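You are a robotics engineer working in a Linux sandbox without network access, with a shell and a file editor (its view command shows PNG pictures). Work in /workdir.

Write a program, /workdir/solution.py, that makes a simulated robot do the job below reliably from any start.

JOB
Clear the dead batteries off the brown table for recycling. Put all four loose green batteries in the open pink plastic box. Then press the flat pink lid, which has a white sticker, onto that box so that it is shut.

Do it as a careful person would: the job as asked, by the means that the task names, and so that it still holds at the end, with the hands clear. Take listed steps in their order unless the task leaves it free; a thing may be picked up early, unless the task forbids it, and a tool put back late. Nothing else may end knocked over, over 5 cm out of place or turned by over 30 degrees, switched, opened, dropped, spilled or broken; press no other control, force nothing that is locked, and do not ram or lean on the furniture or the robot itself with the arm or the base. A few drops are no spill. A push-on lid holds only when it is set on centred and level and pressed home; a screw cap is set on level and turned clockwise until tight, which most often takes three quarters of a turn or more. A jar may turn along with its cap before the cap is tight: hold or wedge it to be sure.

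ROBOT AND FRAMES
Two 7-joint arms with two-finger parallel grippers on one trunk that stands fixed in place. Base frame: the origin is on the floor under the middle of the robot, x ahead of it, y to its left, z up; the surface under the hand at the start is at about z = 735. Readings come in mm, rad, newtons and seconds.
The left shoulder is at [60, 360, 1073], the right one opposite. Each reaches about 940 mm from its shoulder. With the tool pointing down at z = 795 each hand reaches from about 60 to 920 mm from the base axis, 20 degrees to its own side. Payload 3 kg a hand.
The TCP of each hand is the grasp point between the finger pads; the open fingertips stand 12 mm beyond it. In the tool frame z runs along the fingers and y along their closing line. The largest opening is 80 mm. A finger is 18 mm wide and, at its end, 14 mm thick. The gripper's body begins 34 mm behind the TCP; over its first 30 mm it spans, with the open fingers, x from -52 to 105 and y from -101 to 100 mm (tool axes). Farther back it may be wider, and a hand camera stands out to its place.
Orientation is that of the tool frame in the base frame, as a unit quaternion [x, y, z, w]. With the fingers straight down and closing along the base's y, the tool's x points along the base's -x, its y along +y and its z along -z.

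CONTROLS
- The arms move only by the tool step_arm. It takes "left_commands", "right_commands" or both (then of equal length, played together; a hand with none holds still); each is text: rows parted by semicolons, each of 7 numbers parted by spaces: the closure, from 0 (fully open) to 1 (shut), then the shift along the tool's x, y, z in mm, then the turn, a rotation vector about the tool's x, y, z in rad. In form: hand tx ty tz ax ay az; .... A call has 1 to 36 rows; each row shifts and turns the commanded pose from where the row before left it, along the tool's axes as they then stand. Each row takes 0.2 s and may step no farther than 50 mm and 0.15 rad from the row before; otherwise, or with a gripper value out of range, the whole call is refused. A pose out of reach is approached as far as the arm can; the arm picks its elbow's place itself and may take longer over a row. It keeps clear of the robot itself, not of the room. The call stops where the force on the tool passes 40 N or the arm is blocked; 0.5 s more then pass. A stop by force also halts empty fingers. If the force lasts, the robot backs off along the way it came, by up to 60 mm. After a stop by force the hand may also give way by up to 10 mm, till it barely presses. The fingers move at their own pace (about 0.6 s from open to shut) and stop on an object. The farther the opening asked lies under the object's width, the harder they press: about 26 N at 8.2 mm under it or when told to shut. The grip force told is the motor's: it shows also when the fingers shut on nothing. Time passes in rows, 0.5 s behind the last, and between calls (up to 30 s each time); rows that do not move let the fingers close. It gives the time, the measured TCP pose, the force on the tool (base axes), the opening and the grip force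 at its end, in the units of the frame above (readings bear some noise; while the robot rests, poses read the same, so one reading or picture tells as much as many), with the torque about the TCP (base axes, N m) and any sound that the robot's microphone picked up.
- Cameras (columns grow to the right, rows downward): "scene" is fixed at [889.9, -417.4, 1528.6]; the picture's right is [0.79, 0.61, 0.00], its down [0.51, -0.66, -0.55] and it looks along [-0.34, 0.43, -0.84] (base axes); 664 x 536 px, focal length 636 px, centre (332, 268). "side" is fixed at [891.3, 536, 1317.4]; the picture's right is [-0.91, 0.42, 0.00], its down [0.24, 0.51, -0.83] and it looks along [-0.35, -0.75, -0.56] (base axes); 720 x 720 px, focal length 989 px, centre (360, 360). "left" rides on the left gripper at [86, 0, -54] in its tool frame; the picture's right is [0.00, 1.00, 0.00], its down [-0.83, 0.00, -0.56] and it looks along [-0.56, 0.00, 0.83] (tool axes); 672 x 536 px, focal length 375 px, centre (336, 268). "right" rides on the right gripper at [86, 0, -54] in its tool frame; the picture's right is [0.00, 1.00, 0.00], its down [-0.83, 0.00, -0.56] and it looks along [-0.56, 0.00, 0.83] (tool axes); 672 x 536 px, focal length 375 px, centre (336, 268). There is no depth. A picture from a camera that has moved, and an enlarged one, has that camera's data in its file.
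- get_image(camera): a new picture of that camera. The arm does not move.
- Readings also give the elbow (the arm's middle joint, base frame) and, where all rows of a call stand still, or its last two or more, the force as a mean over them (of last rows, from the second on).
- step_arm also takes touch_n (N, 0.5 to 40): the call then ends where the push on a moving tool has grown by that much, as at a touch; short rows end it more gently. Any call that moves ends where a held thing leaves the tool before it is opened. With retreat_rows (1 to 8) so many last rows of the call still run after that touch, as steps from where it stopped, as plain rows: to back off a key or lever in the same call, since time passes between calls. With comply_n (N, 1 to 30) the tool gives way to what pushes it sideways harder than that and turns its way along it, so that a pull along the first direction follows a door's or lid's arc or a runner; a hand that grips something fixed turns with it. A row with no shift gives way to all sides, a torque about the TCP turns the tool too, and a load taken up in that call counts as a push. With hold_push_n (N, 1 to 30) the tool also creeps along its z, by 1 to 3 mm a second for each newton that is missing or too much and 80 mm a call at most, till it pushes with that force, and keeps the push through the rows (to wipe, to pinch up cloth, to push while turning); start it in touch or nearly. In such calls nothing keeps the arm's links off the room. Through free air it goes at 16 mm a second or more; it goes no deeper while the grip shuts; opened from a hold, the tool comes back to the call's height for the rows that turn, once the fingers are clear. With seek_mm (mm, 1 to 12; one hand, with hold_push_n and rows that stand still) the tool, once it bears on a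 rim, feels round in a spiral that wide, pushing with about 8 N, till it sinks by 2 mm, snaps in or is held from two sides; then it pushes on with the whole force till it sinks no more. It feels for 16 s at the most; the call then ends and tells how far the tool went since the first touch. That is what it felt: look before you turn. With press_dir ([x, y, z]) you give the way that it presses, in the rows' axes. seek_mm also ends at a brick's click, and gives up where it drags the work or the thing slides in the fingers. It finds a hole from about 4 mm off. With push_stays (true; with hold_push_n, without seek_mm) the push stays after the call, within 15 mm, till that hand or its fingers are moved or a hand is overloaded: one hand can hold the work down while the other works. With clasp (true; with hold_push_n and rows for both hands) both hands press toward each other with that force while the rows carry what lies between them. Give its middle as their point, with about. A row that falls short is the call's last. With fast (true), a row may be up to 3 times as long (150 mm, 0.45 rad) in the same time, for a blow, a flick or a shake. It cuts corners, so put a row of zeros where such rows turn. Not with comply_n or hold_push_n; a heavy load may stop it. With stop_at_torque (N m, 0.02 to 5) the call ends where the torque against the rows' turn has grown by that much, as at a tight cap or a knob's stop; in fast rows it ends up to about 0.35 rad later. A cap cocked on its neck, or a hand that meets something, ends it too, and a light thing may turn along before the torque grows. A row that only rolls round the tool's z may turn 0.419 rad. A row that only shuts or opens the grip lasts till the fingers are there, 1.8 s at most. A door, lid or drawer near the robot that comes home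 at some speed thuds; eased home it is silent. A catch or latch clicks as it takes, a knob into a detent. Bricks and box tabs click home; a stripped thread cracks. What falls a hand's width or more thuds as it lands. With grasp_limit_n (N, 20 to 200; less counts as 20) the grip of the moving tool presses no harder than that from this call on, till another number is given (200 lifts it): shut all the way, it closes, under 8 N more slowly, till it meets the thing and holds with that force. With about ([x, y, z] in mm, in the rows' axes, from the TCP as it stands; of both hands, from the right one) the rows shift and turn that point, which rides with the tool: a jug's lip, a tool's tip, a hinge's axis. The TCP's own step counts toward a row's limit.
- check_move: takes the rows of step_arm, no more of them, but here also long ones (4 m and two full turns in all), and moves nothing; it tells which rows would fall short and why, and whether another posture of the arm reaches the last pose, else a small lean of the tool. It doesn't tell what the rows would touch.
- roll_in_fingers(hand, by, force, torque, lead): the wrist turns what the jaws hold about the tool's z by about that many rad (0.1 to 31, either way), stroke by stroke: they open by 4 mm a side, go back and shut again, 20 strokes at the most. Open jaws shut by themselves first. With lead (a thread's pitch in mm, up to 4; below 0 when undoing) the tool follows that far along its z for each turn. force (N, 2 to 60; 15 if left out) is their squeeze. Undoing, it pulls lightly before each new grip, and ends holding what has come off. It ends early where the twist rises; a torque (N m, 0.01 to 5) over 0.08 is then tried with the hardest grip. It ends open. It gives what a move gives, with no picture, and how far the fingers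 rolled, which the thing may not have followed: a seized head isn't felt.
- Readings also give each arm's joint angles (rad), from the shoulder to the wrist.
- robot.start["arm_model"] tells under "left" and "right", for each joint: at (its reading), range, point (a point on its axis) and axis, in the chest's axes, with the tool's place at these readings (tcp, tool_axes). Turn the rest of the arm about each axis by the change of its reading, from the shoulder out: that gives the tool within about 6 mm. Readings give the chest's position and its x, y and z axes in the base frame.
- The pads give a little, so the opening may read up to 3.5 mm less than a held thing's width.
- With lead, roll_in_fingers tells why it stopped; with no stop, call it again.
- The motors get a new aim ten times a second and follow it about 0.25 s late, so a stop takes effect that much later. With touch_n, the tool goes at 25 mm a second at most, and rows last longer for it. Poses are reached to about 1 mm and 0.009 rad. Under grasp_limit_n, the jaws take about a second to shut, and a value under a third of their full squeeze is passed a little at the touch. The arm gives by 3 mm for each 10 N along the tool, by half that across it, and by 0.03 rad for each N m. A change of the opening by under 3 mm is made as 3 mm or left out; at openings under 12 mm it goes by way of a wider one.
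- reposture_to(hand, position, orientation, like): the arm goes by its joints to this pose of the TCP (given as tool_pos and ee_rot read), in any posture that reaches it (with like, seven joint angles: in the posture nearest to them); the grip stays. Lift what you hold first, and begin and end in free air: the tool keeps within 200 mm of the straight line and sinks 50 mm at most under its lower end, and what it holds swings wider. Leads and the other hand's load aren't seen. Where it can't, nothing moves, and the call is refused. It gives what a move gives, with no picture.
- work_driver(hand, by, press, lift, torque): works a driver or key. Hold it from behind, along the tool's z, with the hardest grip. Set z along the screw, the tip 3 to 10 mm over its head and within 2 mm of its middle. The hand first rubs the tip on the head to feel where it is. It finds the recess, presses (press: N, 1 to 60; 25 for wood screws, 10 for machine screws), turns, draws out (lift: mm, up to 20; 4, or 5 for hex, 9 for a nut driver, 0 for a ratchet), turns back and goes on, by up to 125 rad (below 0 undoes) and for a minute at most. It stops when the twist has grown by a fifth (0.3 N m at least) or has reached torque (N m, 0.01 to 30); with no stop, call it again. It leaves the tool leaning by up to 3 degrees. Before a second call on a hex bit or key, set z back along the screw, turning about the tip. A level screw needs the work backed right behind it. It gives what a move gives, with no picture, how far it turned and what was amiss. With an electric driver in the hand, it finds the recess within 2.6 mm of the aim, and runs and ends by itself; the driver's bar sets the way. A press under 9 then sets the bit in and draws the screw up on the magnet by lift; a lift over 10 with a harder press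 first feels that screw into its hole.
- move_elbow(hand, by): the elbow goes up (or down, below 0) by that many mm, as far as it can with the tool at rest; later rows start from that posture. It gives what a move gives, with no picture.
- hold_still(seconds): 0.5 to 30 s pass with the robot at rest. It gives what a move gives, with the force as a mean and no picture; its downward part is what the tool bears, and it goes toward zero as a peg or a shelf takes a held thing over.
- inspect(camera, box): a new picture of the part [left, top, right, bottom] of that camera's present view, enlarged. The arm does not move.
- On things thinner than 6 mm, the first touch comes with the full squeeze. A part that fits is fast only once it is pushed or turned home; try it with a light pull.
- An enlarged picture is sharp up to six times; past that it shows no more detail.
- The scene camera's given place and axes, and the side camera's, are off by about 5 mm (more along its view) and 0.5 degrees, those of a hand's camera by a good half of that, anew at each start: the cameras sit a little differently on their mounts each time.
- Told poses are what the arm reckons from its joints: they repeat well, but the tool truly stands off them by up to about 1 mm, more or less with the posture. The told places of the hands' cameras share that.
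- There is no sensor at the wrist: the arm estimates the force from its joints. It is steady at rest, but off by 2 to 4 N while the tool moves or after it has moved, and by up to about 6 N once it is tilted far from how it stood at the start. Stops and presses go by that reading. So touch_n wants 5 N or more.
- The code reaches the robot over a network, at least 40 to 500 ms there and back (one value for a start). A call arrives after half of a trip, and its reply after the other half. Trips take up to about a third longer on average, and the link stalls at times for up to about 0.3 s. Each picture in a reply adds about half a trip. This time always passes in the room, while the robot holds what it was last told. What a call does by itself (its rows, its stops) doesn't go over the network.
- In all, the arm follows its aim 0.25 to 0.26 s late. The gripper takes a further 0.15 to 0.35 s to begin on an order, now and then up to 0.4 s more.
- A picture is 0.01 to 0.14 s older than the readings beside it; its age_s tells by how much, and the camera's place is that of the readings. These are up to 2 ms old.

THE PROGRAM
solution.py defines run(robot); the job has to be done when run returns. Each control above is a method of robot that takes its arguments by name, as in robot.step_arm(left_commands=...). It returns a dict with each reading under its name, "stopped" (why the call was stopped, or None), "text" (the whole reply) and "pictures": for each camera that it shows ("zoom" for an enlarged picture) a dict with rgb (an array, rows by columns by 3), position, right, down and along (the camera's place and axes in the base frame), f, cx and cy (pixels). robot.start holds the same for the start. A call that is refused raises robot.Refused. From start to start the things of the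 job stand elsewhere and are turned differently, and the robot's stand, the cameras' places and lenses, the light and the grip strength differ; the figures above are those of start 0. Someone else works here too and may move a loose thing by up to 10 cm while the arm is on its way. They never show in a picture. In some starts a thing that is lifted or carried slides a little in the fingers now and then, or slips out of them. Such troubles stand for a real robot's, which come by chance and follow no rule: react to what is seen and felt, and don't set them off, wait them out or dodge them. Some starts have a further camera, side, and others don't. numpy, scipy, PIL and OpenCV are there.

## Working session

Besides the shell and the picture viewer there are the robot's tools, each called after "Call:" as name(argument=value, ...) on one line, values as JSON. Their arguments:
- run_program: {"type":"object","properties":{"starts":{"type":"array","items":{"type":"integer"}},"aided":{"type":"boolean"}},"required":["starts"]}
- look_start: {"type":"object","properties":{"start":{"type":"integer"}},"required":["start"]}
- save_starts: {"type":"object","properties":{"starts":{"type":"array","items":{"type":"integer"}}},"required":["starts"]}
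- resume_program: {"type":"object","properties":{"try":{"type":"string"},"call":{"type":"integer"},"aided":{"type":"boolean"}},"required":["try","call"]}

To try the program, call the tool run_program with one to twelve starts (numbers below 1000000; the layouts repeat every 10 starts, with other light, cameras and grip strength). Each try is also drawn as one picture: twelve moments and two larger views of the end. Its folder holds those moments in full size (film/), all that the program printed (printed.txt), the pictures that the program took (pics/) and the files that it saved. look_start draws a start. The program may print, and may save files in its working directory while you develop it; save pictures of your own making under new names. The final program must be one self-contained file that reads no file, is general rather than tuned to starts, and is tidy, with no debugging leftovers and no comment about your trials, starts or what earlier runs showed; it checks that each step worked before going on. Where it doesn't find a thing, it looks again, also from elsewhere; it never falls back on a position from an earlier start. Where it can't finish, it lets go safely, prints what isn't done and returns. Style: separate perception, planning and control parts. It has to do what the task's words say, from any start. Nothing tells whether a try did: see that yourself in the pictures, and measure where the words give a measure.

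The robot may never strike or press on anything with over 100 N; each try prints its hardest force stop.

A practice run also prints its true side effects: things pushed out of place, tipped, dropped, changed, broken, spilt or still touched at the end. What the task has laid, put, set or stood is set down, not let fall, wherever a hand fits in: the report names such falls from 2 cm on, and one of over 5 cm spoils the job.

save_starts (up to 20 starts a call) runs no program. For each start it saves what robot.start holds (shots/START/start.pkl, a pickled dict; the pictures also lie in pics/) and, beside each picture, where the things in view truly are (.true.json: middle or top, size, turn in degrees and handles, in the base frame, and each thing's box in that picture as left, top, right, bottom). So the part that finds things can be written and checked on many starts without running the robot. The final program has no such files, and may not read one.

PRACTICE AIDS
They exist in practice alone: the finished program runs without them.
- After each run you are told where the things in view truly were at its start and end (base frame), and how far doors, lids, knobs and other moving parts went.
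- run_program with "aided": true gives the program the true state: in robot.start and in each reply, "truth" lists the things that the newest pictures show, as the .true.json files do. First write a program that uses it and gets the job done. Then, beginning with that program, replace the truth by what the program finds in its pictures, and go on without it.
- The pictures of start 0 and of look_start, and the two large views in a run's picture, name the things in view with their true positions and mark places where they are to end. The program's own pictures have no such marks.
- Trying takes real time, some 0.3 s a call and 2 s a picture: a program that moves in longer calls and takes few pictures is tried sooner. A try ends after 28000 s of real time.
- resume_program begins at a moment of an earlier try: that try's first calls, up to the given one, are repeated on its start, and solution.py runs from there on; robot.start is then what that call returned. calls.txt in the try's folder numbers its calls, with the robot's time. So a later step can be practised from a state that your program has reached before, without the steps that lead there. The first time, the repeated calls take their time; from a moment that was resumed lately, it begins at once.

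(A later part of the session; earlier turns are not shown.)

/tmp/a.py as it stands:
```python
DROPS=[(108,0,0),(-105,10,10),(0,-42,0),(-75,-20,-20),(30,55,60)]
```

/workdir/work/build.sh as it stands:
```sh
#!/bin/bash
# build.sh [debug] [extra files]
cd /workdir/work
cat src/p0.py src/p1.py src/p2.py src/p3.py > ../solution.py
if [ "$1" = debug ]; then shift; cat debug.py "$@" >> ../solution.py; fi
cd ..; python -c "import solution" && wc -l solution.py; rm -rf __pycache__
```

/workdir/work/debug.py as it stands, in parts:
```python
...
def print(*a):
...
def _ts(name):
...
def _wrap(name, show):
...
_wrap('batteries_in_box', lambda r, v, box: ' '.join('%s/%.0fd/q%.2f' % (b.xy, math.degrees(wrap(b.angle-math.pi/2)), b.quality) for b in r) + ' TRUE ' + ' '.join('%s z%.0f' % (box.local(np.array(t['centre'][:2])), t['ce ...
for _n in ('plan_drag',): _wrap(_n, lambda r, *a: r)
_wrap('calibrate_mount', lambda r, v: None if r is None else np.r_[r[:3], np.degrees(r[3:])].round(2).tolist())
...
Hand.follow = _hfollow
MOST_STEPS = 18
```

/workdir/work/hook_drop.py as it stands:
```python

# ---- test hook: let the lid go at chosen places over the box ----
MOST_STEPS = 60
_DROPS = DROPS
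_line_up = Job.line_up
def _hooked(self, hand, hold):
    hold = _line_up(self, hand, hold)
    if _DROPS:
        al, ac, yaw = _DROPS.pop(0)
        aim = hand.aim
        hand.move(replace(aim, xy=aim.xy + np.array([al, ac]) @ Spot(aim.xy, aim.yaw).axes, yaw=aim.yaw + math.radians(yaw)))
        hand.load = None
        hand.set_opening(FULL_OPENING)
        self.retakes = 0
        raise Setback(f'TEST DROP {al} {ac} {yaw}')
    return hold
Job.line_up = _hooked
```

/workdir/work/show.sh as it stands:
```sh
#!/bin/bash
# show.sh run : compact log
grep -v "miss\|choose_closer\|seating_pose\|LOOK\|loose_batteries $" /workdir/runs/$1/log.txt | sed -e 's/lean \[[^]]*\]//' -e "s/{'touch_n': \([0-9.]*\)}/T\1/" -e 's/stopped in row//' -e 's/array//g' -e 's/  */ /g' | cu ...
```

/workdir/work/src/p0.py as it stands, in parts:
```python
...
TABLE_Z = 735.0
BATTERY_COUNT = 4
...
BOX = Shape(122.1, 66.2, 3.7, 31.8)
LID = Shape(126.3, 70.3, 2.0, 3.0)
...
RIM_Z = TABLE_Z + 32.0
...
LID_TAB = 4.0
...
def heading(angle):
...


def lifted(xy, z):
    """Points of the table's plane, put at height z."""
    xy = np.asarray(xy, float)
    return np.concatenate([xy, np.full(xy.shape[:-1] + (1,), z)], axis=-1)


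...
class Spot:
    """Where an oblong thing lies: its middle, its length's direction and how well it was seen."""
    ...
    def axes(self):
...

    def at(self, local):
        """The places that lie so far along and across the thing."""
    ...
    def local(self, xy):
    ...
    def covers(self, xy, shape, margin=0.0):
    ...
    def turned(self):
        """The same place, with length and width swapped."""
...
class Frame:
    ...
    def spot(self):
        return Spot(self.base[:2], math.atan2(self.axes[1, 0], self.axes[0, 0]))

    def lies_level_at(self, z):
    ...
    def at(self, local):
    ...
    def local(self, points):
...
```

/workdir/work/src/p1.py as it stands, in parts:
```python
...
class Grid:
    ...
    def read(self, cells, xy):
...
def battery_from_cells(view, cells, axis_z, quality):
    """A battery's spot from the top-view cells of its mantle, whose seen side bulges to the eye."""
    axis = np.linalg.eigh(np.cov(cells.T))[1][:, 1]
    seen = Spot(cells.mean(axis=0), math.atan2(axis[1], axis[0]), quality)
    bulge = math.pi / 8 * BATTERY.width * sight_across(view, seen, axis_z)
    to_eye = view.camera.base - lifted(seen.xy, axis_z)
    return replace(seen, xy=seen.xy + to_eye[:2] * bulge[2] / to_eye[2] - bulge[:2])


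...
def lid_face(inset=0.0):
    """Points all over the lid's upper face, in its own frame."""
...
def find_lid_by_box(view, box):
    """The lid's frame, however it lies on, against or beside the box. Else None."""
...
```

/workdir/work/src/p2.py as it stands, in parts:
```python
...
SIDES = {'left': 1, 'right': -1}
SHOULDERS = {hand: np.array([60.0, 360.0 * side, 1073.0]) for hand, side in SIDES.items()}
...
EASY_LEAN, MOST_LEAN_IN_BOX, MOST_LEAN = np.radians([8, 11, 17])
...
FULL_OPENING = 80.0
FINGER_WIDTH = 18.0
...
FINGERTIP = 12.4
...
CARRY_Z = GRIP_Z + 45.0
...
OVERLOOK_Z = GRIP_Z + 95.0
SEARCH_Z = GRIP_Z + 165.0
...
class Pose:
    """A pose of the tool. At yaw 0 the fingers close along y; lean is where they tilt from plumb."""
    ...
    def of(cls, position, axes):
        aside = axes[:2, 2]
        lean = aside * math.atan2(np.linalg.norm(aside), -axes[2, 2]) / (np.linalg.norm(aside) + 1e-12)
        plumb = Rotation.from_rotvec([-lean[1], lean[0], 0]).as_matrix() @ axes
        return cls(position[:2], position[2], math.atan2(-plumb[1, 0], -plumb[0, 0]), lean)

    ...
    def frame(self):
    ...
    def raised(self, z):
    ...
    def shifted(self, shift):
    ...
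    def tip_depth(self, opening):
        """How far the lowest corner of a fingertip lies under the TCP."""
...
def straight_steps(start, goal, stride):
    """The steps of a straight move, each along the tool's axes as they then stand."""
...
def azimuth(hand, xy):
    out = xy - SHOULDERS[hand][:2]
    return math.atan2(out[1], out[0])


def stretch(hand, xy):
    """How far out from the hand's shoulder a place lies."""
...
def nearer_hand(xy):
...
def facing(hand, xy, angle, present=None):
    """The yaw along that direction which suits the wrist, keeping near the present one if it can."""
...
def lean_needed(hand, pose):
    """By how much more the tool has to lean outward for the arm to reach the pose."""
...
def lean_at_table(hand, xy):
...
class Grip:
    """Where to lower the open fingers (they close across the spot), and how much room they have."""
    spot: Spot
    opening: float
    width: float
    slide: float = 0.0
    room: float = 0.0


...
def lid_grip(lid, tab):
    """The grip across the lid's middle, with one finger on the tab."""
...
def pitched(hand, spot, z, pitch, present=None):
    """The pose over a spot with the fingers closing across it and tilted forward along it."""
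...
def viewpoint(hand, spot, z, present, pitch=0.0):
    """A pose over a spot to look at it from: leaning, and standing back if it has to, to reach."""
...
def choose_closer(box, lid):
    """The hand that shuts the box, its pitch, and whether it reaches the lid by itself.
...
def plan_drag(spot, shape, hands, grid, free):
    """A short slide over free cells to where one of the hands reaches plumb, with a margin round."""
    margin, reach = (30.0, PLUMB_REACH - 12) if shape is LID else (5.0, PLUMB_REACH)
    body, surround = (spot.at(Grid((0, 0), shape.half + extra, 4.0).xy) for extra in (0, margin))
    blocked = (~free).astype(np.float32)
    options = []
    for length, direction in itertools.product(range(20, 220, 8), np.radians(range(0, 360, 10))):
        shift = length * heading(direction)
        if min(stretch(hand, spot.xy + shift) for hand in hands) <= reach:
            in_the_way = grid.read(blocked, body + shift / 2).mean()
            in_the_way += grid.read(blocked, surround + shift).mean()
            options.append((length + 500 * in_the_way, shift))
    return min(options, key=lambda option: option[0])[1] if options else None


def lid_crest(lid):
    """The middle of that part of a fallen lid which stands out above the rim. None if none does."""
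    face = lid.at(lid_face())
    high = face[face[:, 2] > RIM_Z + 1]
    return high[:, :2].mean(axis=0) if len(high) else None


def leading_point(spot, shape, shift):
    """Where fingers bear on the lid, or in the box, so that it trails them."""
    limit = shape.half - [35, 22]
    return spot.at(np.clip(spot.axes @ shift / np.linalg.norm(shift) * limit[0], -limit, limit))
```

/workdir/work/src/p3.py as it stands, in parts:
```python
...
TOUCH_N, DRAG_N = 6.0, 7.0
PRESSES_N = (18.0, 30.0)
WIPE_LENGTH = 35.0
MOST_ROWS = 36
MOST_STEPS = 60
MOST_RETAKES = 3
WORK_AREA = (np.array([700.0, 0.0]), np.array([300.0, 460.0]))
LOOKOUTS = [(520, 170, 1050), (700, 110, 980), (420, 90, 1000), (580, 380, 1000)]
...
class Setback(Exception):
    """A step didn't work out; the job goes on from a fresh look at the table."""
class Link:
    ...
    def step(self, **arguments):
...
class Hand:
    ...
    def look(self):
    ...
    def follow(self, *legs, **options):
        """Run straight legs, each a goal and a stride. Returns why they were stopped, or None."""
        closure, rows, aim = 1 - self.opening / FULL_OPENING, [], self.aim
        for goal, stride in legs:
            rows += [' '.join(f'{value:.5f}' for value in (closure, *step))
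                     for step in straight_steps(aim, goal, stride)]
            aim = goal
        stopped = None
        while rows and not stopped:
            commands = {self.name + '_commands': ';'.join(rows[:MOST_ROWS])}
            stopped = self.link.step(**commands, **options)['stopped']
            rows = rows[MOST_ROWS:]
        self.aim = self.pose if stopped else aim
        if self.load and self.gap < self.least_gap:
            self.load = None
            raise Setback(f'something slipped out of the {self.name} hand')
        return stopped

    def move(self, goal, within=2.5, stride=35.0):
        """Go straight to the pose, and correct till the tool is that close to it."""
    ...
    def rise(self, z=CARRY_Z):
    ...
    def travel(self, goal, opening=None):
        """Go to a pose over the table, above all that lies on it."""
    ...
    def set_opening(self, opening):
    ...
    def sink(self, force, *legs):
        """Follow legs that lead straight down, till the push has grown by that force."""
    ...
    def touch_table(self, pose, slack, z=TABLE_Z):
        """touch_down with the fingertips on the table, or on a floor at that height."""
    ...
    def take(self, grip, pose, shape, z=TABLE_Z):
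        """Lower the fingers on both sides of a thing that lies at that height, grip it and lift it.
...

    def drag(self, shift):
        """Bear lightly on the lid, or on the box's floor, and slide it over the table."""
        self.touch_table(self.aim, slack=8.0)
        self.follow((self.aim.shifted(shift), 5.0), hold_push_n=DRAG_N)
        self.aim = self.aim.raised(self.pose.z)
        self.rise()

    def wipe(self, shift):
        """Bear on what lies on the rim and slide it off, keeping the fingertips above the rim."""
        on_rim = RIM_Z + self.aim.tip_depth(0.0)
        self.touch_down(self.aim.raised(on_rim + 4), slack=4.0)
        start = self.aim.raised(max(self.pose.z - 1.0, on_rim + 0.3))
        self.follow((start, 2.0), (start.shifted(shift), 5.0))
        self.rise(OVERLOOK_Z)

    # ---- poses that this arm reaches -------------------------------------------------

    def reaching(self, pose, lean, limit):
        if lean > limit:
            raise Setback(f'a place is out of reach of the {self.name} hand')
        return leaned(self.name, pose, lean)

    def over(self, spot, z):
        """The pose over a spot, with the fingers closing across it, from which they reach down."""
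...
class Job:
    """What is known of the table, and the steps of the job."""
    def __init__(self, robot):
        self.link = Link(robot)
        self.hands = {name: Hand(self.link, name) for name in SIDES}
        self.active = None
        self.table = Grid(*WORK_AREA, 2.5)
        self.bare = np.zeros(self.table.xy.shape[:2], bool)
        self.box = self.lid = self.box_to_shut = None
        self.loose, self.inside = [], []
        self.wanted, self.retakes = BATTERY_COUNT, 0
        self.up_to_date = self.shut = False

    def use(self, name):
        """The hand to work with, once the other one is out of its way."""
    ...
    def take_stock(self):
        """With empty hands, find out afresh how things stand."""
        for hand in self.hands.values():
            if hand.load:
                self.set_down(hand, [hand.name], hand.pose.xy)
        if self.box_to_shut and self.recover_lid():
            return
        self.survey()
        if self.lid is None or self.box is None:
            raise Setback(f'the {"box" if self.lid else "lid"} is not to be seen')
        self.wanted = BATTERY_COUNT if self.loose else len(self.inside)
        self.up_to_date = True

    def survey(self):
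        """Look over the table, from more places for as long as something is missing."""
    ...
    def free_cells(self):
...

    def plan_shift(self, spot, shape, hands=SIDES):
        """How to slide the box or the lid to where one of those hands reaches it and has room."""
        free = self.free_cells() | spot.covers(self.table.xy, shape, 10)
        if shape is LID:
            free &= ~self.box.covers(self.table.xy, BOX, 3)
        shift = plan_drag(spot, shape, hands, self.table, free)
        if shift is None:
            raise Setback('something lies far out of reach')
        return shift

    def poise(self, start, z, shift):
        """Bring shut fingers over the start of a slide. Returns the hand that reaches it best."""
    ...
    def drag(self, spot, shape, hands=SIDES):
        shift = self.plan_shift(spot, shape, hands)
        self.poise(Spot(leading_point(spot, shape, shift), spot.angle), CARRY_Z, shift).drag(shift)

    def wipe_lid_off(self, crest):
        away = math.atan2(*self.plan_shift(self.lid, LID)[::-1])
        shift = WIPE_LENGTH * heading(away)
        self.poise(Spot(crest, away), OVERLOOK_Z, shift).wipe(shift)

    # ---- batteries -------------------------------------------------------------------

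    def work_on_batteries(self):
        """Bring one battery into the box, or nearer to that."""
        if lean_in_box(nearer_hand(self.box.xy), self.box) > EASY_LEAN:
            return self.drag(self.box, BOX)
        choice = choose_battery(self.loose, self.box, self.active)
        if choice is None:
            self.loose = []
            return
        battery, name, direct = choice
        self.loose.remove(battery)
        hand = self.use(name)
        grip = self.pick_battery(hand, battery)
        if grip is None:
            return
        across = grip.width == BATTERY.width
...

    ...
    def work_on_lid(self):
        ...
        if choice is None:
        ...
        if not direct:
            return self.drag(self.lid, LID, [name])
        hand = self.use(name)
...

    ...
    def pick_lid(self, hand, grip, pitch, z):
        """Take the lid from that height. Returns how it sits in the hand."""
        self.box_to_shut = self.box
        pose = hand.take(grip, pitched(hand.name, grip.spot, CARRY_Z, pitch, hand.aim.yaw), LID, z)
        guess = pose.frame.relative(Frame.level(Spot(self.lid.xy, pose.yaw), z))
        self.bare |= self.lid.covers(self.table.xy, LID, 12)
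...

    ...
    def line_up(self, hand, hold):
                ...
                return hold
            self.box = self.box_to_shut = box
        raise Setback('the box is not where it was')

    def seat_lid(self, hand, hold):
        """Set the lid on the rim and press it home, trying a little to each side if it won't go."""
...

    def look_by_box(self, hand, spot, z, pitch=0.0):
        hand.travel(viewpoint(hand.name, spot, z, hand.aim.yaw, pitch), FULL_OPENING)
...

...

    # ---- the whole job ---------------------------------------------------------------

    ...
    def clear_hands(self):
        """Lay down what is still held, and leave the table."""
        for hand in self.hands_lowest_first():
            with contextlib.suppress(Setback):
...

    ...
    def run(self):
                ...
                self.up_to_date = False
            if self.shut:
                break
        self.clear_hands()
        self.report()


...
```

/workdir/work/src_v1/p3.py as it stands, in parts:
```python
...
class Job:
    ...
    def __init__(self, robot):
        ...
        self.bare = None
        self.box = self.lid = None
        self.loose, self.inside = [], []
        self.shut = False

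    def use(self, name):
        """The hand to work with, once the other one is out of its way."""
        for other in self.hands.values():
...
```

```bash
cd /workdir/work; python - <<'E'
s=open('src/p2.py').read()
old=s[s.index("def lid_crest(lid):"):s.index("def leading_point")]
new='''def plan_rake(lid, box):
    """How one finger gets behind what stands out of a leaning lid, and pushes it past the box.

    Returns the fingers' place and their shift, or None if the lid is nowhere above the rim.
    """
    face = lid.at(lid_face())
    face = face[face[:, 2] > RIM_Z + 1.5, :2]
    if not len(face):
        return None
    crest = face.mean(axis=0)
    line = Spot(crest, direction(lid.base[:2] - crest))
    along, across = line.local(face).T
    rear = along[np.abs(across) <= np.abs(across).min() + FINGER_WIDTH / 2].min() - LID_TAB - 4
    opening = min(along.max() + 12 - rear, FULL_OPENING)
    past_box = next(way for way in itertools.count(25)
                    if not box.covers(line.at((rear + way, 0)), BOX, 12))
    fingers = Spot(line.at((rear + opening / 2, 0)), line.angle).turned()
    return Grip(fingers, opening), past_box * heading(line.angle)


'''
s=s.replace(old,new)
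s=s.replace('''    opening: float
    width: float
''','''    opening: float
    width: float = 0.0
''')
s=s.replace('''    out = xy - SHOULDERS[hand][:2]
    return math.atan2(out[1], out[0])''','''    return direction(xy - SHOULDERS[hand][:2])''')
s=s.replace('''    for length, direction in itertools.product(range(20, 220, 8), np.radians(range(0, 360, 10))):
        shift = length * heading(direction)''','''    for length, angle in itertools.product(range(20, 220, 8), np.radians(range(0, 360, 10))):
        shift = length * heading(angle)''')
open('src/p2.py','w').write(s)

s=open('src/p0.py').read()
s=s.replace('''def lifted(xy, z):''','''def direction(vector):
    return math.atan2(vector[1], vector[0])


def lifted(xy, z):''')
s=s.replace("Spot(self.base[:2], math.atan2(self.axes[1, 0], self.axes[0, 0]))","Spot(self.base[:2], direction(self.axes[:, 0]))")
open('src/p0.py','w').write(s)
s=open('src/p1.py').read()
s=s.replace("math.atan2(axis[1], axis[0])","direction(axis)")
open('src/p1.py','w').write(s)
s=open('src/p2.py').read()
s=s.replace("math.atan2(-plumb[1, 0], -plumb[0, 0])","direction(-plumb[:, 0])")
open('src/p2.py','w').write(s)

s=open('src/p3.py').read()
old=s[s.index("    def drag(self, shift):"):s.index("    # ---- poses that this arm")]
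new='''    def drag(self, shift, z):
        """Bear lightly on what lies at that height, and slide it over the table."""
        self.touch_table(self.aim, slack=8.0, z=z)
        self.follow((self.aim.shifted(shift), 5.0), hold_push_n=DRAG_N)
        self.aim = self.aim.raised(self.pose.z)
        self.rise(self.pose.z + 35)

    def rake(self, shift):
        """Draw the fingertips along just above the box's rim."""
        start = self.aim.raised(RIM_Z + 1.2 + self.aim.tip_depth(self.opening))
        self.sink(TOUCH_N, (start, 5.0))
        if self.pose.z < start.z + 4:
            self.move(start, within=0.8)
            self.follow((start.shifted(shift), 5.0), touch_n=TOUCH_N)
        self.rise(OVERLOOK_Z)

'''
s=s.replace(old,new)
old=s[s.index("    def plan_shift(self"):s.index("    # ---- batteries")]
new='''    def poise(self, grip, shift):
        """Bring the fingers over the start of a slide. Returns the hand that reaches it best."""
        start = grip.spot.xy
        leans = {name: max(lean_at_table(name, start), lean_at_table(name, start + shift))
                 for name in SIDES}
        hand = self.use(min(SIDES, key=lambda name: (leans[name], stretch(name, start))))
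        pose = Pose(start, OVERLOOK_Z - 20, facing(hand.name, start, grip.spot.angle))
        hand.travel(hand.reaching(pose, leans[hand.name], MOST_LEAN), grip.opening)
        self.up_to_date = False
        return hand

    def slide(self, spot, shape, shift, z=TABLE_Z):
        fingers = Spot(leading_point(spot, shape, shift), spot.angle).turned()
        self.poise(Grip(fingers, 0.0), shift).drag(shift, z)
        if shape is BOX:
            self.box_shift += shift

    def bring_near(self, spot, shape, hands=SIDES):
        """Slide the box or the lid to where one of those hands reaches it and has room round it."""
        free = self.free_cells() | spot.covers(self.table.xy, shape, 10)
        if shape is LID:
            free &= ~self.box.covers(self.table.xy, BOX, 3)
        shift = plan_drag(spot, shape, hands, self.table, free)
        if shift is None:
            raise Setback('something lies far out of reach')
        self.slide(spot, shape, shift)

    def put_box_back(self):
        """If the shut box stands far from its place because it had to be fetched, slide it back."""
        away = np.linalg.norm(self.box_shift)
        if away > BOX_LEEWAY + 10:
            self.slide(self.box, BOX, self.box_shift * (BOX_LEEWAY / away - 1), RIM_Z + LID.high)

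'''
s=s.replace(old,new)
s=s.replace("self.drag(self.box, BOX)","self.bring_near(self.box, BOX)").replace("self.drag(self.lid, LID","self.bring_near(self.lid, LID")
s=s.replace("WIPE_LENGTH = 35.0\n","BOX_LEEWAY = 25.0\n").replace("MOST_RETAKES = 3\n","")
old=s[s.index("    def look_by_box(self"):s.index("    # ---- the whole job")]
new='''    def look_by_box(self, hand, *places):
        """Look for the lid from over each spot, at its height, till it shows. Returns its frame."""
        for spot, z in places:
            hand.travel(viewpoint(hand.name, spot, z, hand.aim.yaw), FULL_OPENING)
            lid = find_lid_by_box(hand.look(), self.box)
            if lid:
                return lid
        return None

    def check_shut(self, hand):
        lid = self.look_by_box(hand, (self.box, OVERLOOK_Z), (self.box, SEARCH_Z))
        if lid and lid.base[2] < RIM_Z - 12:
            self.shut = False
            raise Setback('the lid has not stayed on the box')

    def recover_lid(self):
        """Deal with a lid that has fallen on or against the box. Returns whether there is one.

        A lid that lies level on the rim is taken and set on anew; any other is slid off.
        """
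        name, pitch, _ = choose_closer(self.box, self.box) or (nearer_hand(self.box.xy), 0.0, False)
        hand = self.use(name)
        lid = self.look_by_box(hand, (self.box, SEARCH_Z), (self.box.turned(), SEARCH_Z + 40))
        if lid is None or lid.lies_level_at(TABLE_Z):
            return False
        self.lid = lid.spot
        if lid.lies_level_at(RIM_Z):
            self.lid = (self.look_by_box(hand, (self.lid, OVERLOOK_Z)) or lid).spot
            self.seat_lid(hand, self.pick_lid(hand, lid_grip(self.lid, 1), pitch, RIM_Z))
        elif rake := plan_rake(lid, self.box):
            self.poise(*rake).rake(rake[1])
        else:
            self.bring_near(self.lid, LID)
        return True

'''
s=s.replace(old,new)
s=s.replace('''        self.box = self.lid = self.box_to_shut = None
        self.loose, self.inside = [], []
        self.wanted, self.retakes = BATTERY_COUNT, 0
        self.up_to_date = self.shut = False
''','''        self.box = self.lid = None
        self.box_shift = np.zeros(2)
        self.loose, self.inside = [], []
        self.wanted = BATTERY_COUNT
        self.up_to_date = self.lid_lifted = self.shut = False
''')
s=s.replace('''        if self.box_to_shut and self.recover_lid():
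            return
        self.survey()
        if self.lid is None or self.box is None:
            raise Setback(f'the {"box" if self.lid else "lid"} is not to be seen')
''','''        if self.lid_lifted and self.recover_lid():
            return
        last_seen = self.box
        try:
            self.survey()
            if self.lid is None or self.box is None:
                raise Setback(f'the {"box" if self.lid else "lid"} is not to be seen')
        finally:
            self.box = self.box or last_seen
''')
s=s.replace('''        self.box_to_shut = self.box
        pose = hand.take(grip, pitched(hand.name, grip.spot, CARRY_Z, pitch, hand.aim.yaw), LID, z)
''','''        pose = pitched(hand.name, grip.spot, z + FINGERTIP - 3, pitch, hand.aim.yaw)
        pose = hand.reaching(pose, lean_needed(hand.name, pose), MOST_LEAN)
        self.lid_lifted = True
        pose = hand.take(grip, pose, LID, z)
''')
s=s.replace("self.box = self.box_to_shut = box","self.box = box")
s=s.replace('''        """Lay down what is still held, and leave the table."""
''','''        """Lay down what is still held, and leave the table."""
''')
s=s.replace('''            if self.shut:
                break
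        self.clear_hands()''','''            if self.shut:
                with contextlib.suppress(Setback):
                    self.put_box_back()
                break
        self.clear_hands()''')
open('src/p3.py','w').write(s)
s=open('debug.py').read()
s=s.replace("for _n in ('plan_drag',): _wrap(_n, lambda r, *a: r)","_wrap('plan_drag', lambda r, *a: r)\n_wrap('plan_rake', lambda r, *a: r and (r[0].spot.xy, round(r[0].opening), r[1]))")
s=s.replace("MOST_STEPS = 18","MOST_STEPS = 24")
open('debug.py','w').write(s)
E
sed -i 's/MOST_STEPS = 60/MOST_STEPS = 45/; /self.retakes/d' hook_drop.py
echo "DROPS=[(-105,10,10),(0,-42,0),(-75,-20,-20),(30,55,60),(100,0,0)]" > /tmp/a.py; ./build.sh debug /tmp/a.py hook_drop.py
```

```text
1585 solution.py
```

Call:
resume_program(try="013_start34", call=85, aided=true)

```text
start 34: the program ran to its end; ended at 500 s after 218 calls; force stops 0; side effects: none; picture: runs/019_start34/film.png
truly, at the start (base frame, mm): battery middle [596.0, -159.0, 742.0], turned -70.0 degrees; plastic box middle [608.0, -73.0, 751.0], turned -23.0 degrees; battery middle [591.0, 126.0, 742.0], turned -20.0 degrees; battery middle [733.0, -148.0, 742.0], turned -45.0 degrees; battery middle [545.0, 30.0, 742.0], turned -90.0 degrees; cross screwdriver middle [750.0, 310.0, 750.0], turned -20.0 degrees; box lid middle [728.0, 150.0, 737.0], turned -90.0 degrees
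truly, at the end (base frame, mm): battery middle [713.0, -107.0, 746.0], turned -22.0 degrees; plastic box middle [666.0, -88.0, 751.0], turned -22.0 degrees; battery middle [686.0, -97.0, 746.0], turned -22.0 degrees; battery middle [641.0, -79.0, 746.0], turned -22.0 degrees; battery middle [700.0, -102.0, 746.0], turned -22.0 degrees; cross screwdriver middle [750.0, 310.0, 750.0], turned -20.0 degrees
22 Looking again, because TEST DROP -105 10 10.
61 Looking again, because TEST DROP 0 -42 0.
110 Looking again, because TEST DROP -75 -20 -20.
142 Looking again, because TEST DROP 30 55 60.
181 Looking again, because TEST DROP 100 0 0.
218 Done.
```

```bash
cd /workdir/work; ./show.sh 019_start34 190 | grep -A5 plan_rake | grep -v "^--" | sed -e 's/F \[[^]]*\]//' ;  ./show.sh 019_start34 190 | grep  "by_box\|Looking\|plan_drag\|grip_lid\|snap\|thud\|Done" | sed -e 's/F \[[^]]*\]//' -e 's/find_lid_by_box/L/'
```

```text
 plan_rake (([610.1, -56.1]), 46, ([-30.3, 10.4]))
 28 189.7s right n6 [610.3 -56.3 822.2] yaw 70.9 gap 46.0/0N  
 29 192.1s right n9 [610.3 -56. 781.2] yaw 71.0 gap 46.0/0N  T6.0 
 30 193.2s right n2 [610.2 -56.1 781.3] yaw 70.9 gap 46.0/0N  
 31 195.2s right n7 [579.8 -46. 780.7] yaw 70.9 gap 46.0/0N  T6.0 
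 32 196.9s right n5 [580.1 -46.2 842.4] yaw 70.9 gap 46.0/0N  
 plan_rake (([ 654.7, -128.6]), 40, ([-14.1, -20.7]))
 64 243.3s right n4 [ 654.6 -128.3 822.6] yaw -34.6 gap 40.2/0N  
 65 246.0s right n9 [ 654.9 -128.3 781.8] yaw -34.6 gap 40.2/0N  T6.0 
 66 247.1s right n2 [ 654.9 -128.2 782. ] yaw -34.6 gap 40.2/0N  
 67 248.1s right n2 [ 654.7 -128.1 780.8] yaw -34.6 gap 40.2/0N  
 68 250.0s right n6 [ 640.6 -149.1 781.6] yaw -34.6 gap 40.2/0N  T6.0 
 plan_rake (([605.2, -92.9]), 70, ([-42.3, 33.5]))
113 326.4s right n11 [605.5 -92.5 822.3] yaw 51.4 gap 69.8/0N  
114 328.8s right n9 [605. -92.7 781.2] yaw 51.4 gap 69.8/0N  T6.0 
115 329.9s right n2 [605. -92.7 781.2] yaw 51.4 gap 69.8/0N  
116 332.8s right n11 [562.7 -59.4 781. ] yaw 51.4 gap 69.8/0N  T6.0 
117 334.5s right n5 [562.9 -59.8 842.8] yaw 51.4 gap 69.8/0N  
 plan_rake (([688. , -65.1]), 80, ([41.4, 39.2]))
145 380.6s right n5 [687.3 -65.1 821.3] yaw -46.7 gap 80.0/0N  
146 383.1s right n9 [688.1 -65.1 781.1] yaw -46.6 gap 80.0/0N  T6.0 
147 384.1s right n2 [688. -65.2 781.3] yaw -46.6 gap 80.0/0N  
148 387.2s right n12 [728.2 -26.2 780.6] yaw -46.6 gap 80.0/0N  T6.0 
149 388.9s right n5 [728.8 -25.6 842.2] yaw -46.6 gap 80.0/0N  
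 plan_rake (([720.6, -71.9]), 27, ([ 8.9, 23.4]))
152 393.0s right n5 [720.7 -72.3 821.6] yaw -20.7 gap 26.5/0N  
153 395.5s right n9 [720.3 -72.2 781.3] yaw -20.7 gap 26.5/0N  T6.0 
154 396.5s right n2 [720.3 -72.2 781.4] yaw -20.7 gap 26.5/0N  
155 397.6s right n2 [720.3 -72.2 781.4] yaw -20.7 gap 26.5/0N  
156 398.6s right n2 [721.3 -72. 780.4] yaw -20.7 gap 26.5/0N  
 plan_rake (([ 718.5, -108.4]), 41, ([ 35. , -14.8]))
184 443.9s right n13 [ 718.5 -108.6 822.1] yaw 67.0 gap 41.0/0N  
185 446.4s right n9 [ 719. -108.2 780.8] yaw 66.9 gap 41.0/0N  T6.0 
186 447.4s right n2 [ 719. -108.2 781. ] yaw 66.9 gap 41.0/0N  
187 449.7s right n8 [ 752.7 -122.7 780.3] yaw 66.9 gap 41.0/0N  T6.0 
188 451.4s right n5 [ 752.8 -122.7 842.1] yaw 66.9 gap 41.0/0N  
 grip_lid xy [728.3 150.2] open 80 width 74 room 2.9 slide 0
Looking again, because TEST DROP -105 10 10.
 L None TRUE [([566.0, -43.0, 754.0], -15.0, 16), ([666.0, -88.0, 751.0], -22.0, 0)]
 L (([567.3, -41.4, 754.1]), ([165.1, 16.5, 3.5])) TRUE [([566.0, -43.0, 754.0], -15.0, 16), ([666.0, -88.0, 751.0], -22.0, 0)]
 L None TRUE [([544.0, -34.0, 737.0], -21.0, 1), ([666.0, -88.0, 751.0], -22.0, 0)]
 L (([543.4, -29.3, 732.9]), ([158.9, 0.8, -0.5])) TRUE [([544.0, -34.0, 737.0], -21.0, 1), ([666.0, -88.0, 751.0], -22.0, 0)]
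 grip_lid xy [544.8 -33.5] open 80 width 74 room 2.9 slide 0
Looking again, because TEST DROP 0 -42 0.
 L (([ 642.9, -145.9, 752.2]), ([159.2, 0.7, -26.1])) TRUE [([642.0, -148.0, 753.0], -21.0, 26), ([666.0, -88.0, 751.0], -22.0, 0)]
 L (([ 639.5, -155.5, 729.6]), ([159.8, 4.2, -3.2])) TRUE [([639.0, -154.0, 737.0], -22.0, 1), ([666.0, -88.0, 751.0], -22.0, 0)]
 grip_lid xy [ 640.1 -154. ] open 80 width 74 room -0.5 slide 0
 plan_drag [-12.3 -33.8]
 L (([ 629.5, -184.7, 733.3]), ([158.4, 0.7, 0.1])) TRUE [([629.0, -185.0, 737.0], -22.0, 1), ([666.0, -88.0, 751.0], -22.0, 0)]
 grip_lid xy [ 629.1 -185.1] open 80 width 74 room 2.9 slide 0
Looking again, because TEST DROP -75 -20 -20.
 L (([585.1, -76.9, 762.4]), ([140.3, 30.8, -3.5])) TRUE [([583.0, -79.0, 761.0], -39.0, 21), ([666.0, -88.0, 751.0], -22.0, 0)]
 L None TRUE [([540.0, -51.0, 737.0], -34.0, 1), ([666.0, -88.0, 751.0], -22.0, 0)]
 L (([540. , -48.7, 735.7]), ([146.3, 1.7, -0.9])) TRUE [([540.0, -51.0, 737.0], -34.0, 1), ([666.0, -88.0, 751.0], -22.0, 0)]
 grip_lid xy [540.1 -50.9] open 80 width 74 room 2.9 slide 0
Looking again, because TEST DROP 30 55 60.
 L (([706.1, -47.9, 774.7]), ([-141.1, -22.4, 9.8])) TRUE [([714.0, -48.0, 761.0], 40.0, 20), ([666.0, -89.0, 751.0], -22.0, 0)]
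 L (([743.2, -12.3, 750.5]), ([-137.1, -12.3, 5.4])) TRUE [([744.0, -14.0, 753.0], 43.0, 13), ([666.0, -89.0, 751.0], -22.0, 0)]
 L (([746.3, -5.9, 734. ]), ([-136.6, -0.5, 0.2])) TRUE [([745.0, -8.0, 737.0], 44.0, 1), ([666.0, -88.0, 751.0], -22.0, 0)]
 grip_lid xy [745.7 -7.4] open 80 width 74 room 2.9 slide 0
Looking again, because TEST DROP 100 0 0.
 L (([ 761.5, -126.6, 753.1]), ([158. , -17.8, -0.3])) TRUE [([760.0, -128.0, 755.0], -22.0, 18), ([666.0, -88.0, 751.0], -22.0, 0)]
 L (([ 778.2, -134.7, 736.6]), ([158.2, 1.2, 0. ])) TRUE [([780.0, -138.0, 737.0], -22.0, 1), ([666.0, -88.0, 751.0], -22.0, 0)]
 grip_lid xy [ 779.5 -137.4] open 80 width 74 room 2.9 slide 0
212 491.0s right n15 [666.1 -89.1 779. ] yaw -22.4 gap 72.9/17N  T18.0 11 (right hand): TOUCH ['heard: snap']
 L (([664.7, -87.1, 766.7]), ([158.2, 1.4, -0.3])) TRUE [([665.0, -90.0, 768.0], -22.0, 0), ([666.0, -88.0, 751.0], -22.0, 0)]
Done.
```

```bash
cd /workdir/work; cat > hook_bat.py <<'E'

# ---- test hook: let batteries go at chosen places ----
MOST_STEPS = 40
_put = Job.put_in_box
def _hooked_put(self, hand):
    if not BDROPS: return _put(self, hand)
    d = BDROPS.pop(0)
    if d is None: return _put(self, hand)
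    kind, al, ac, yaw = d
    if kind == 'fly':
        aim = hand.aim; way = self.box.xy - aim.xy
        pose = replace(aim, yaw=facing(hand.name, aim.xy, direction(way) + math.radians(yaw)))
        hand.move(pose)
        goal = pose.shifted(way / np.linalg.norm(way) * al * 4)
        rows = [' '.join(f'{v:.5f}' for v in (1.0 if k < 1 else 0.6, *st)) for k, st in enumerate(straight_steps(pose, goal, al + 0.1))]
        self.link.step(**{hand.name + '_commands': ';'.join(rows)}); hand.aim = hand.pose; hand.opening = 32.0
        print('     dropped from', pose.xy, 'toward', goal.xy)
    else:
        base = self.box if kind == 'box' else self.lid
        xy = base.at((al, ac))
        hand.move(Pose(xy, CARRY_Z, facing(hand.name, xy, base.angle + math.radians(yaw))))
        hand.load = None; hand.set_opening(32.0)
    hand.load = None
    self.link.robot.hold_still(seconds=2)
    raise Setback(f'TEST DROP {d}')
Job.put_in_box = _hooked_put
_survey = Job.survey
def _hs(self):
    _survey(self)
    print('     SURVEY loose', [b.xy for b in self.loose], 'inside', len(self.inside), 'TRUE', [(t['centre'], t['yaw'], t['tilt']) for t in _ts('battery')])
Job.survey = _hs
E
echo "BDROPS=[('fly',35,0,90),('fly',35,0,0),('fly',18,0,90),('box',0,42,0),('lid',10,5,30),None,('box',20,5,20)]" > /tmp/a.py; ./build.sh debug /tmp/a.py hook_bat.py
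```

```text
1600 solution.py
```

Call:
run_program(starts=[6], aided=true)

```text
start 6: the program ran to its end; ended at 358 s after 204 calls; force stops 0; side effects: none; picture: runs/020_start6/film.png
truly, at the start (base frame, mm): battery middle [596.0, -159.0, 742.0], turned -70.0 degrees; plastic box middle [618.0, -88.0, 751.0], turned 0.0 degrees; battery middle [591.0, 126.0, 742.0], turned -20.0 degrees; battery middle [733.0, -148.0, 742.0], turned -45.0 degrees; battery middle [545.0, 30.0, 742.0], turned -90.0 degrees; box lid middle [728.0, 150.0, 737.0], turned -90.0 degrees; cross screwdriver middle [750.0, 310.0, 750.0], turned -20.0 degrees
truly, at the end (base frame, mm): battery middle [647.0, -71.0, 746.0], turned -89.0 degrees; plastic box middle [618.0, -89.0, 751.0], turned 1.0 degrees; battery middle [572.0, -91.0, 746.0], turned -179.0 degrees; battery middle [640.0, -105.0, 746.0], turned 96.0 degrees; battery middle [592.0, -87.0, 746.0], turned 171.0 degrees; cross screwdriver middle [750.0, 310.0, 750.0], turned -20.0 degrees; box lid middle [618.0, -91.0, 768.0], turned 1.0 degrees
14 Looking again, because TEST DROP ('fly', 35, 0, 90).
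30 Looking again, because TEST DROP ('fly', 35, 0, 0).
46 Looking again, because TEST DROP ('fly', 18, 0, 90).
74 Looking again, because TEST DROP ('box', 0, 42, 0).
103 Looking again, because the right hand did not get to its aim (out of reach).
141 Looking again, because TEST DROP ('box', 20, 5, 20).
199 Done.
```

```bash
cd /workdir/work; ./show.sh 020_start6 230 | grep  "SURVEY\|dropped\|Looking\|grip_battery\|plan_slot\|in_box\|snap\|thud\|Done\|free_place" | sed -e 's/F \[[^]]*\]//'
```

```text
 SURVEY loose [([545.8, 30.2]), ([ 598.4, -158.9]), ([592.7, 126.9]), ([ 734.1, -147. ])] inside 0 TRUE [([596.0, -159.0, 742.0], -70.0, 90), ([591.0, 126.0, 742.0], -20.0, 90), ([733.0, -148.0, 742.0], -45.0, 90), ([545.0, 30.0, 
 grip_battery xy [ 597.6 -159. ] open 21 width 14 room 2.4 slide 0
 dropped from [ 597.8 -158.9] toward [638.3 -24.9]
Looking again, because TEST DROP ('fly', 35, 0, 90).
 batteries_in_box [28.9 23.4]/-89d/q0.93 TRUE [28.1 21.9] z746
 SURVEY loose [([546. , 29.6]), ([593. , 128.1]), ([ 733.7, -146.7])] inside 1 TRUE [([646.0, -65.0, 746.0], -90.0, 90), ([591.0, 126.0, 742.0], -20.0, 90), ([733.0, -148.0, 742.0], -45.0, 90), ([545.0, 30.0, 742.0], -90.0, 90)]
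 grip_battery xy [546.4 30.4] open 32 width 14 room 9.0 slide 0
 dropped from [546.3 30.5] toward [619.2 -89.1]
Looking again, because TEST DROP ('fly', 35, 0, 0).
 batteries_in_box [28.5 21.6]/-90d/q0.94 TRUE [29.1 19.6] z746
 SURVEY loose [([593.6, 128.1]), ([707.9, 72.4]), ([ 734.9, -147.2])] inside 1 TRUE [([647.0, -68.0, 746.0], -89.0, 90), ([591.0, 126.0, 742.0], -20.0, 90), ([733.0, -148.0, 742.0], -45.0, 90), ([705.0, 71.0, 742.0], 44.0, 90)]
 grip_battery xy [ 733.9 -147. ] open 32 width 14 room 9.0 slide 0
 dropped from [ 734.1 -146.9] toward [ 669.9 -114.3]
Looking again, because TEST DROP ('fly', 18, 0, 90).
 batteries_in_box [28.6 21.5]/-89d/q0.92 TRUE [29.1 19.7] z746
 SURVEY loose [([592.7, 126.7]), ([707.7, 72.4]), ([ 698.3, -130.8])] inside 1 TRUE [([647.0, -68.0, 746.0], -89.0, 90), ([591.0, 126.0, 742.0], -20.0, 90), ([698.0, -131.0, 742.0], 153.0, 90), ([705.0, 71.0, 742.0], 44.0, 90)]
 grip_battery xy [ 703.2 -127.4] open 66 width 50 room 3.8 slide -3
 free_place [ 590. -195.]
 grip_battery xy [ 587.2 -193.4] open 32 width 14 room 9.0 slide 0
Looking again, because TEST DROP ('box', 0, 42, 0).
 batteries_in_box [28.5 21.6]/-89d/q0.92 TRUE [29.1 19.9] z746
 SURVEY loose [([592.4, 126.9]), ([616.3, -46.9]), ([707.1, 73.1])] inside 1 TRUE [([647.0, -68.0, 746.0], -89.0, 90), ([591.0, 126.0, 742.0], -20.0, 90), ([615.0, -47.0, 742.0], 91.0, 90), ([705.0, 71.0, 742.0], 44.0, 90)]
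 grip_battery xy [619.8 -40.3] open 66 width 50 room 4.0 slide -6
 free_place [620. 20.]
 grip_battery xy [623. 19.9] open 32 width 14 room 9.0 slide 0
Looking again, because the right hand did not get to its aim (out of reach).
 free_place [745. -20.]
 batteries_in_box [28.6 21.6]/-89d/q0.94 TRUE [29.2 19.7] z746
 SURVEY loose [([593. , 127.1]), ([707.7, 73.1]), ([747.5, -23.4])] inside 1 TRUE [([647.0, -68.0, 746.0], -89.0, 90), ([591.0, 126.0, 742.0], -20.0, 90), ([745.0, -24.0, 742.0], -90.0, 90), ([705.0, 71.0, 742.0], 44.0, 90)]
 grip_battery xy [591.3 128.5] open 32 width 14 room 9.0 slide 0
 plan_slot [-25. -18.9]
 batteries_in_box [-19.1 -0.9]/1d/q0.94 [28.6 21.7]/-89d/q0.93 TRUE [29.1 19.6] z746 [-19.1 -2.8] z746
 grip_battery xy [744.9 -23.8] open 32 width 14 room 9.0 slide 0
Looking again, because TEST DROP ('box', 20, 5, 20).
 batteries_in_box [-19. -1.2]/0d/q0.93 [ 18.3 -14.3]/-86d/q0.95 [29.2 17.8]/-89d/q0.93 TRUE [28.9 16.5] z746 [-19.3 -2.9] z746 [ 18.5 -17.3] z746
 SURVEY loose [([707.7, 72.1])] inside 3 TRUE [([647.0, -71.0, 746.0], -89.0, 90), ([599.0, -91.0, 746.0], 1.0, 90), ([637.0, -105.0, 746.0], 95.0, 90), ([705.0, 71.0, 742.0], 44.0, 90)]
 grip_battery xy [707.7 68.8] open 66 width 50 room 4.0 slide 0
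 free_place [650. 20.]
 grip_battery xy [649.4 21.1] open 32 width 14 room 9.0 slide 0
 plan_slot [-10. -10.]
 batteries_in_box [-45.8 -0.4]/1d/q0.91 [-26.9 2.8]/-9d/q0.91 [ 21.8 -13.9]/-86d/q0.94 [29.5 18.2]/-89d/q0.94 TRUE [29.2 17.7] z746 [-46.1 -2.4] z746 [ 21.7 -16.3] z746 [-26.1 1.3] z746
193 349.9s left n15 [620.7 -91.5 778.6] yaw 1.1 gap 73.0/18N  T18.0 11 (left hand): TOUCH ['heard: snap']
Done.
```

```bash
cd /workdir/work; cat > hook_box.py <<'E'

# ---- test hook: box drag with batteries, wrong belief of the box, biased seat ----
MOST_STEPS = 20
_wl = Job.work_on_lid; _st = {'drag': True, 'shift': [(45, -30, 0.2), (9, 6, 0.1)], 'bias': [(0, 4.0), (4.5, 0)]}
def _hw(self):
    if _st.pop('drag', False):
        return self.slide(self.box, BOX, np.array([-45.0, -50.0]))
    return _wl(self)
Job.work_on_lid = _hw
_sl = Job.seat_lid
def _hsl(self, hand, hold):
    if _st['shift']:
        x, y, a = _st['shift'].pop(0)
        self.box = Spot(self.box.xy + [x, y], self.box.angle + a)
        print('TEST belief shift', x, y, a)
    return _sl(self, hand, hold)
Job.seat_lid = _hsl
_seat = Job.seat
def _hseat(self, hand, hold, *offset):
    p = _seat(self, hand, hold, *offset)
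    if offset and _st['bias']:
        b = _st['bias'].pop(0); print('TEST bias', b)
        p = p.shifted(np.array(b) @ self.box.axes)
    return p
Job.seat = _hseat
E
./build.sh debug hook_box.py
```

```text
1593 solution.py
```

Call:
resume_program(try="013_start35", call=72, aided=true)

```text
start 35: the program ran to its end; ended at 320 s after 124 calls; force stops 0; side effects: none; picture: runs/021_start35/film.png
truly, at the start (base frame, mm): battery middle [596.0, -109.0, 742.0], turned -70.0 degrees; plastic box middle [662.0, 33.0, 751.0], turned 123.0 degrees; battery middle [591.0, 176.0, 742.0], turned -20.0 degrees; battery middle [733.0, -98.0, 742.0], turned -45.0 degrees; battery middle [545.0, 80.0, 742.0], turned -90.0 degrees; box lid middle [728.0, 200.0, 737.0], turned -90.0 degrees; cross screwdriver middle [750.0, 360.0, 750.0], turned -20.0 degrees
truly, at the end (base frame, mm): battery middle [665.0, -6.0, 746.0], turned 122.0 degrees; plastic box middle [657.0, 14.0, 751.0], turned 121.0 degrees; battery middle [676.0, -17.0, 746.0], turned -58.0 degrees; battery middle [644.0, 36.0, 746.0], turned -58.0 degrees; battery middle [684.0, -29.0, 746.0], turned -58.0 degrees; cross screwdriver middle [750.0, 360.0, 750.0], turned -20.0 degrees
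30 TEST belief shift 45 -30 0.2
32 Looking again, because the box is not where it was.
58 TEST belief shift 9 6 0.1
60 Looking again, because the box is not where it was.
88 TEST bias (0, 4.0)
99 TEST bias (4.5, 0)
124 Done.
```

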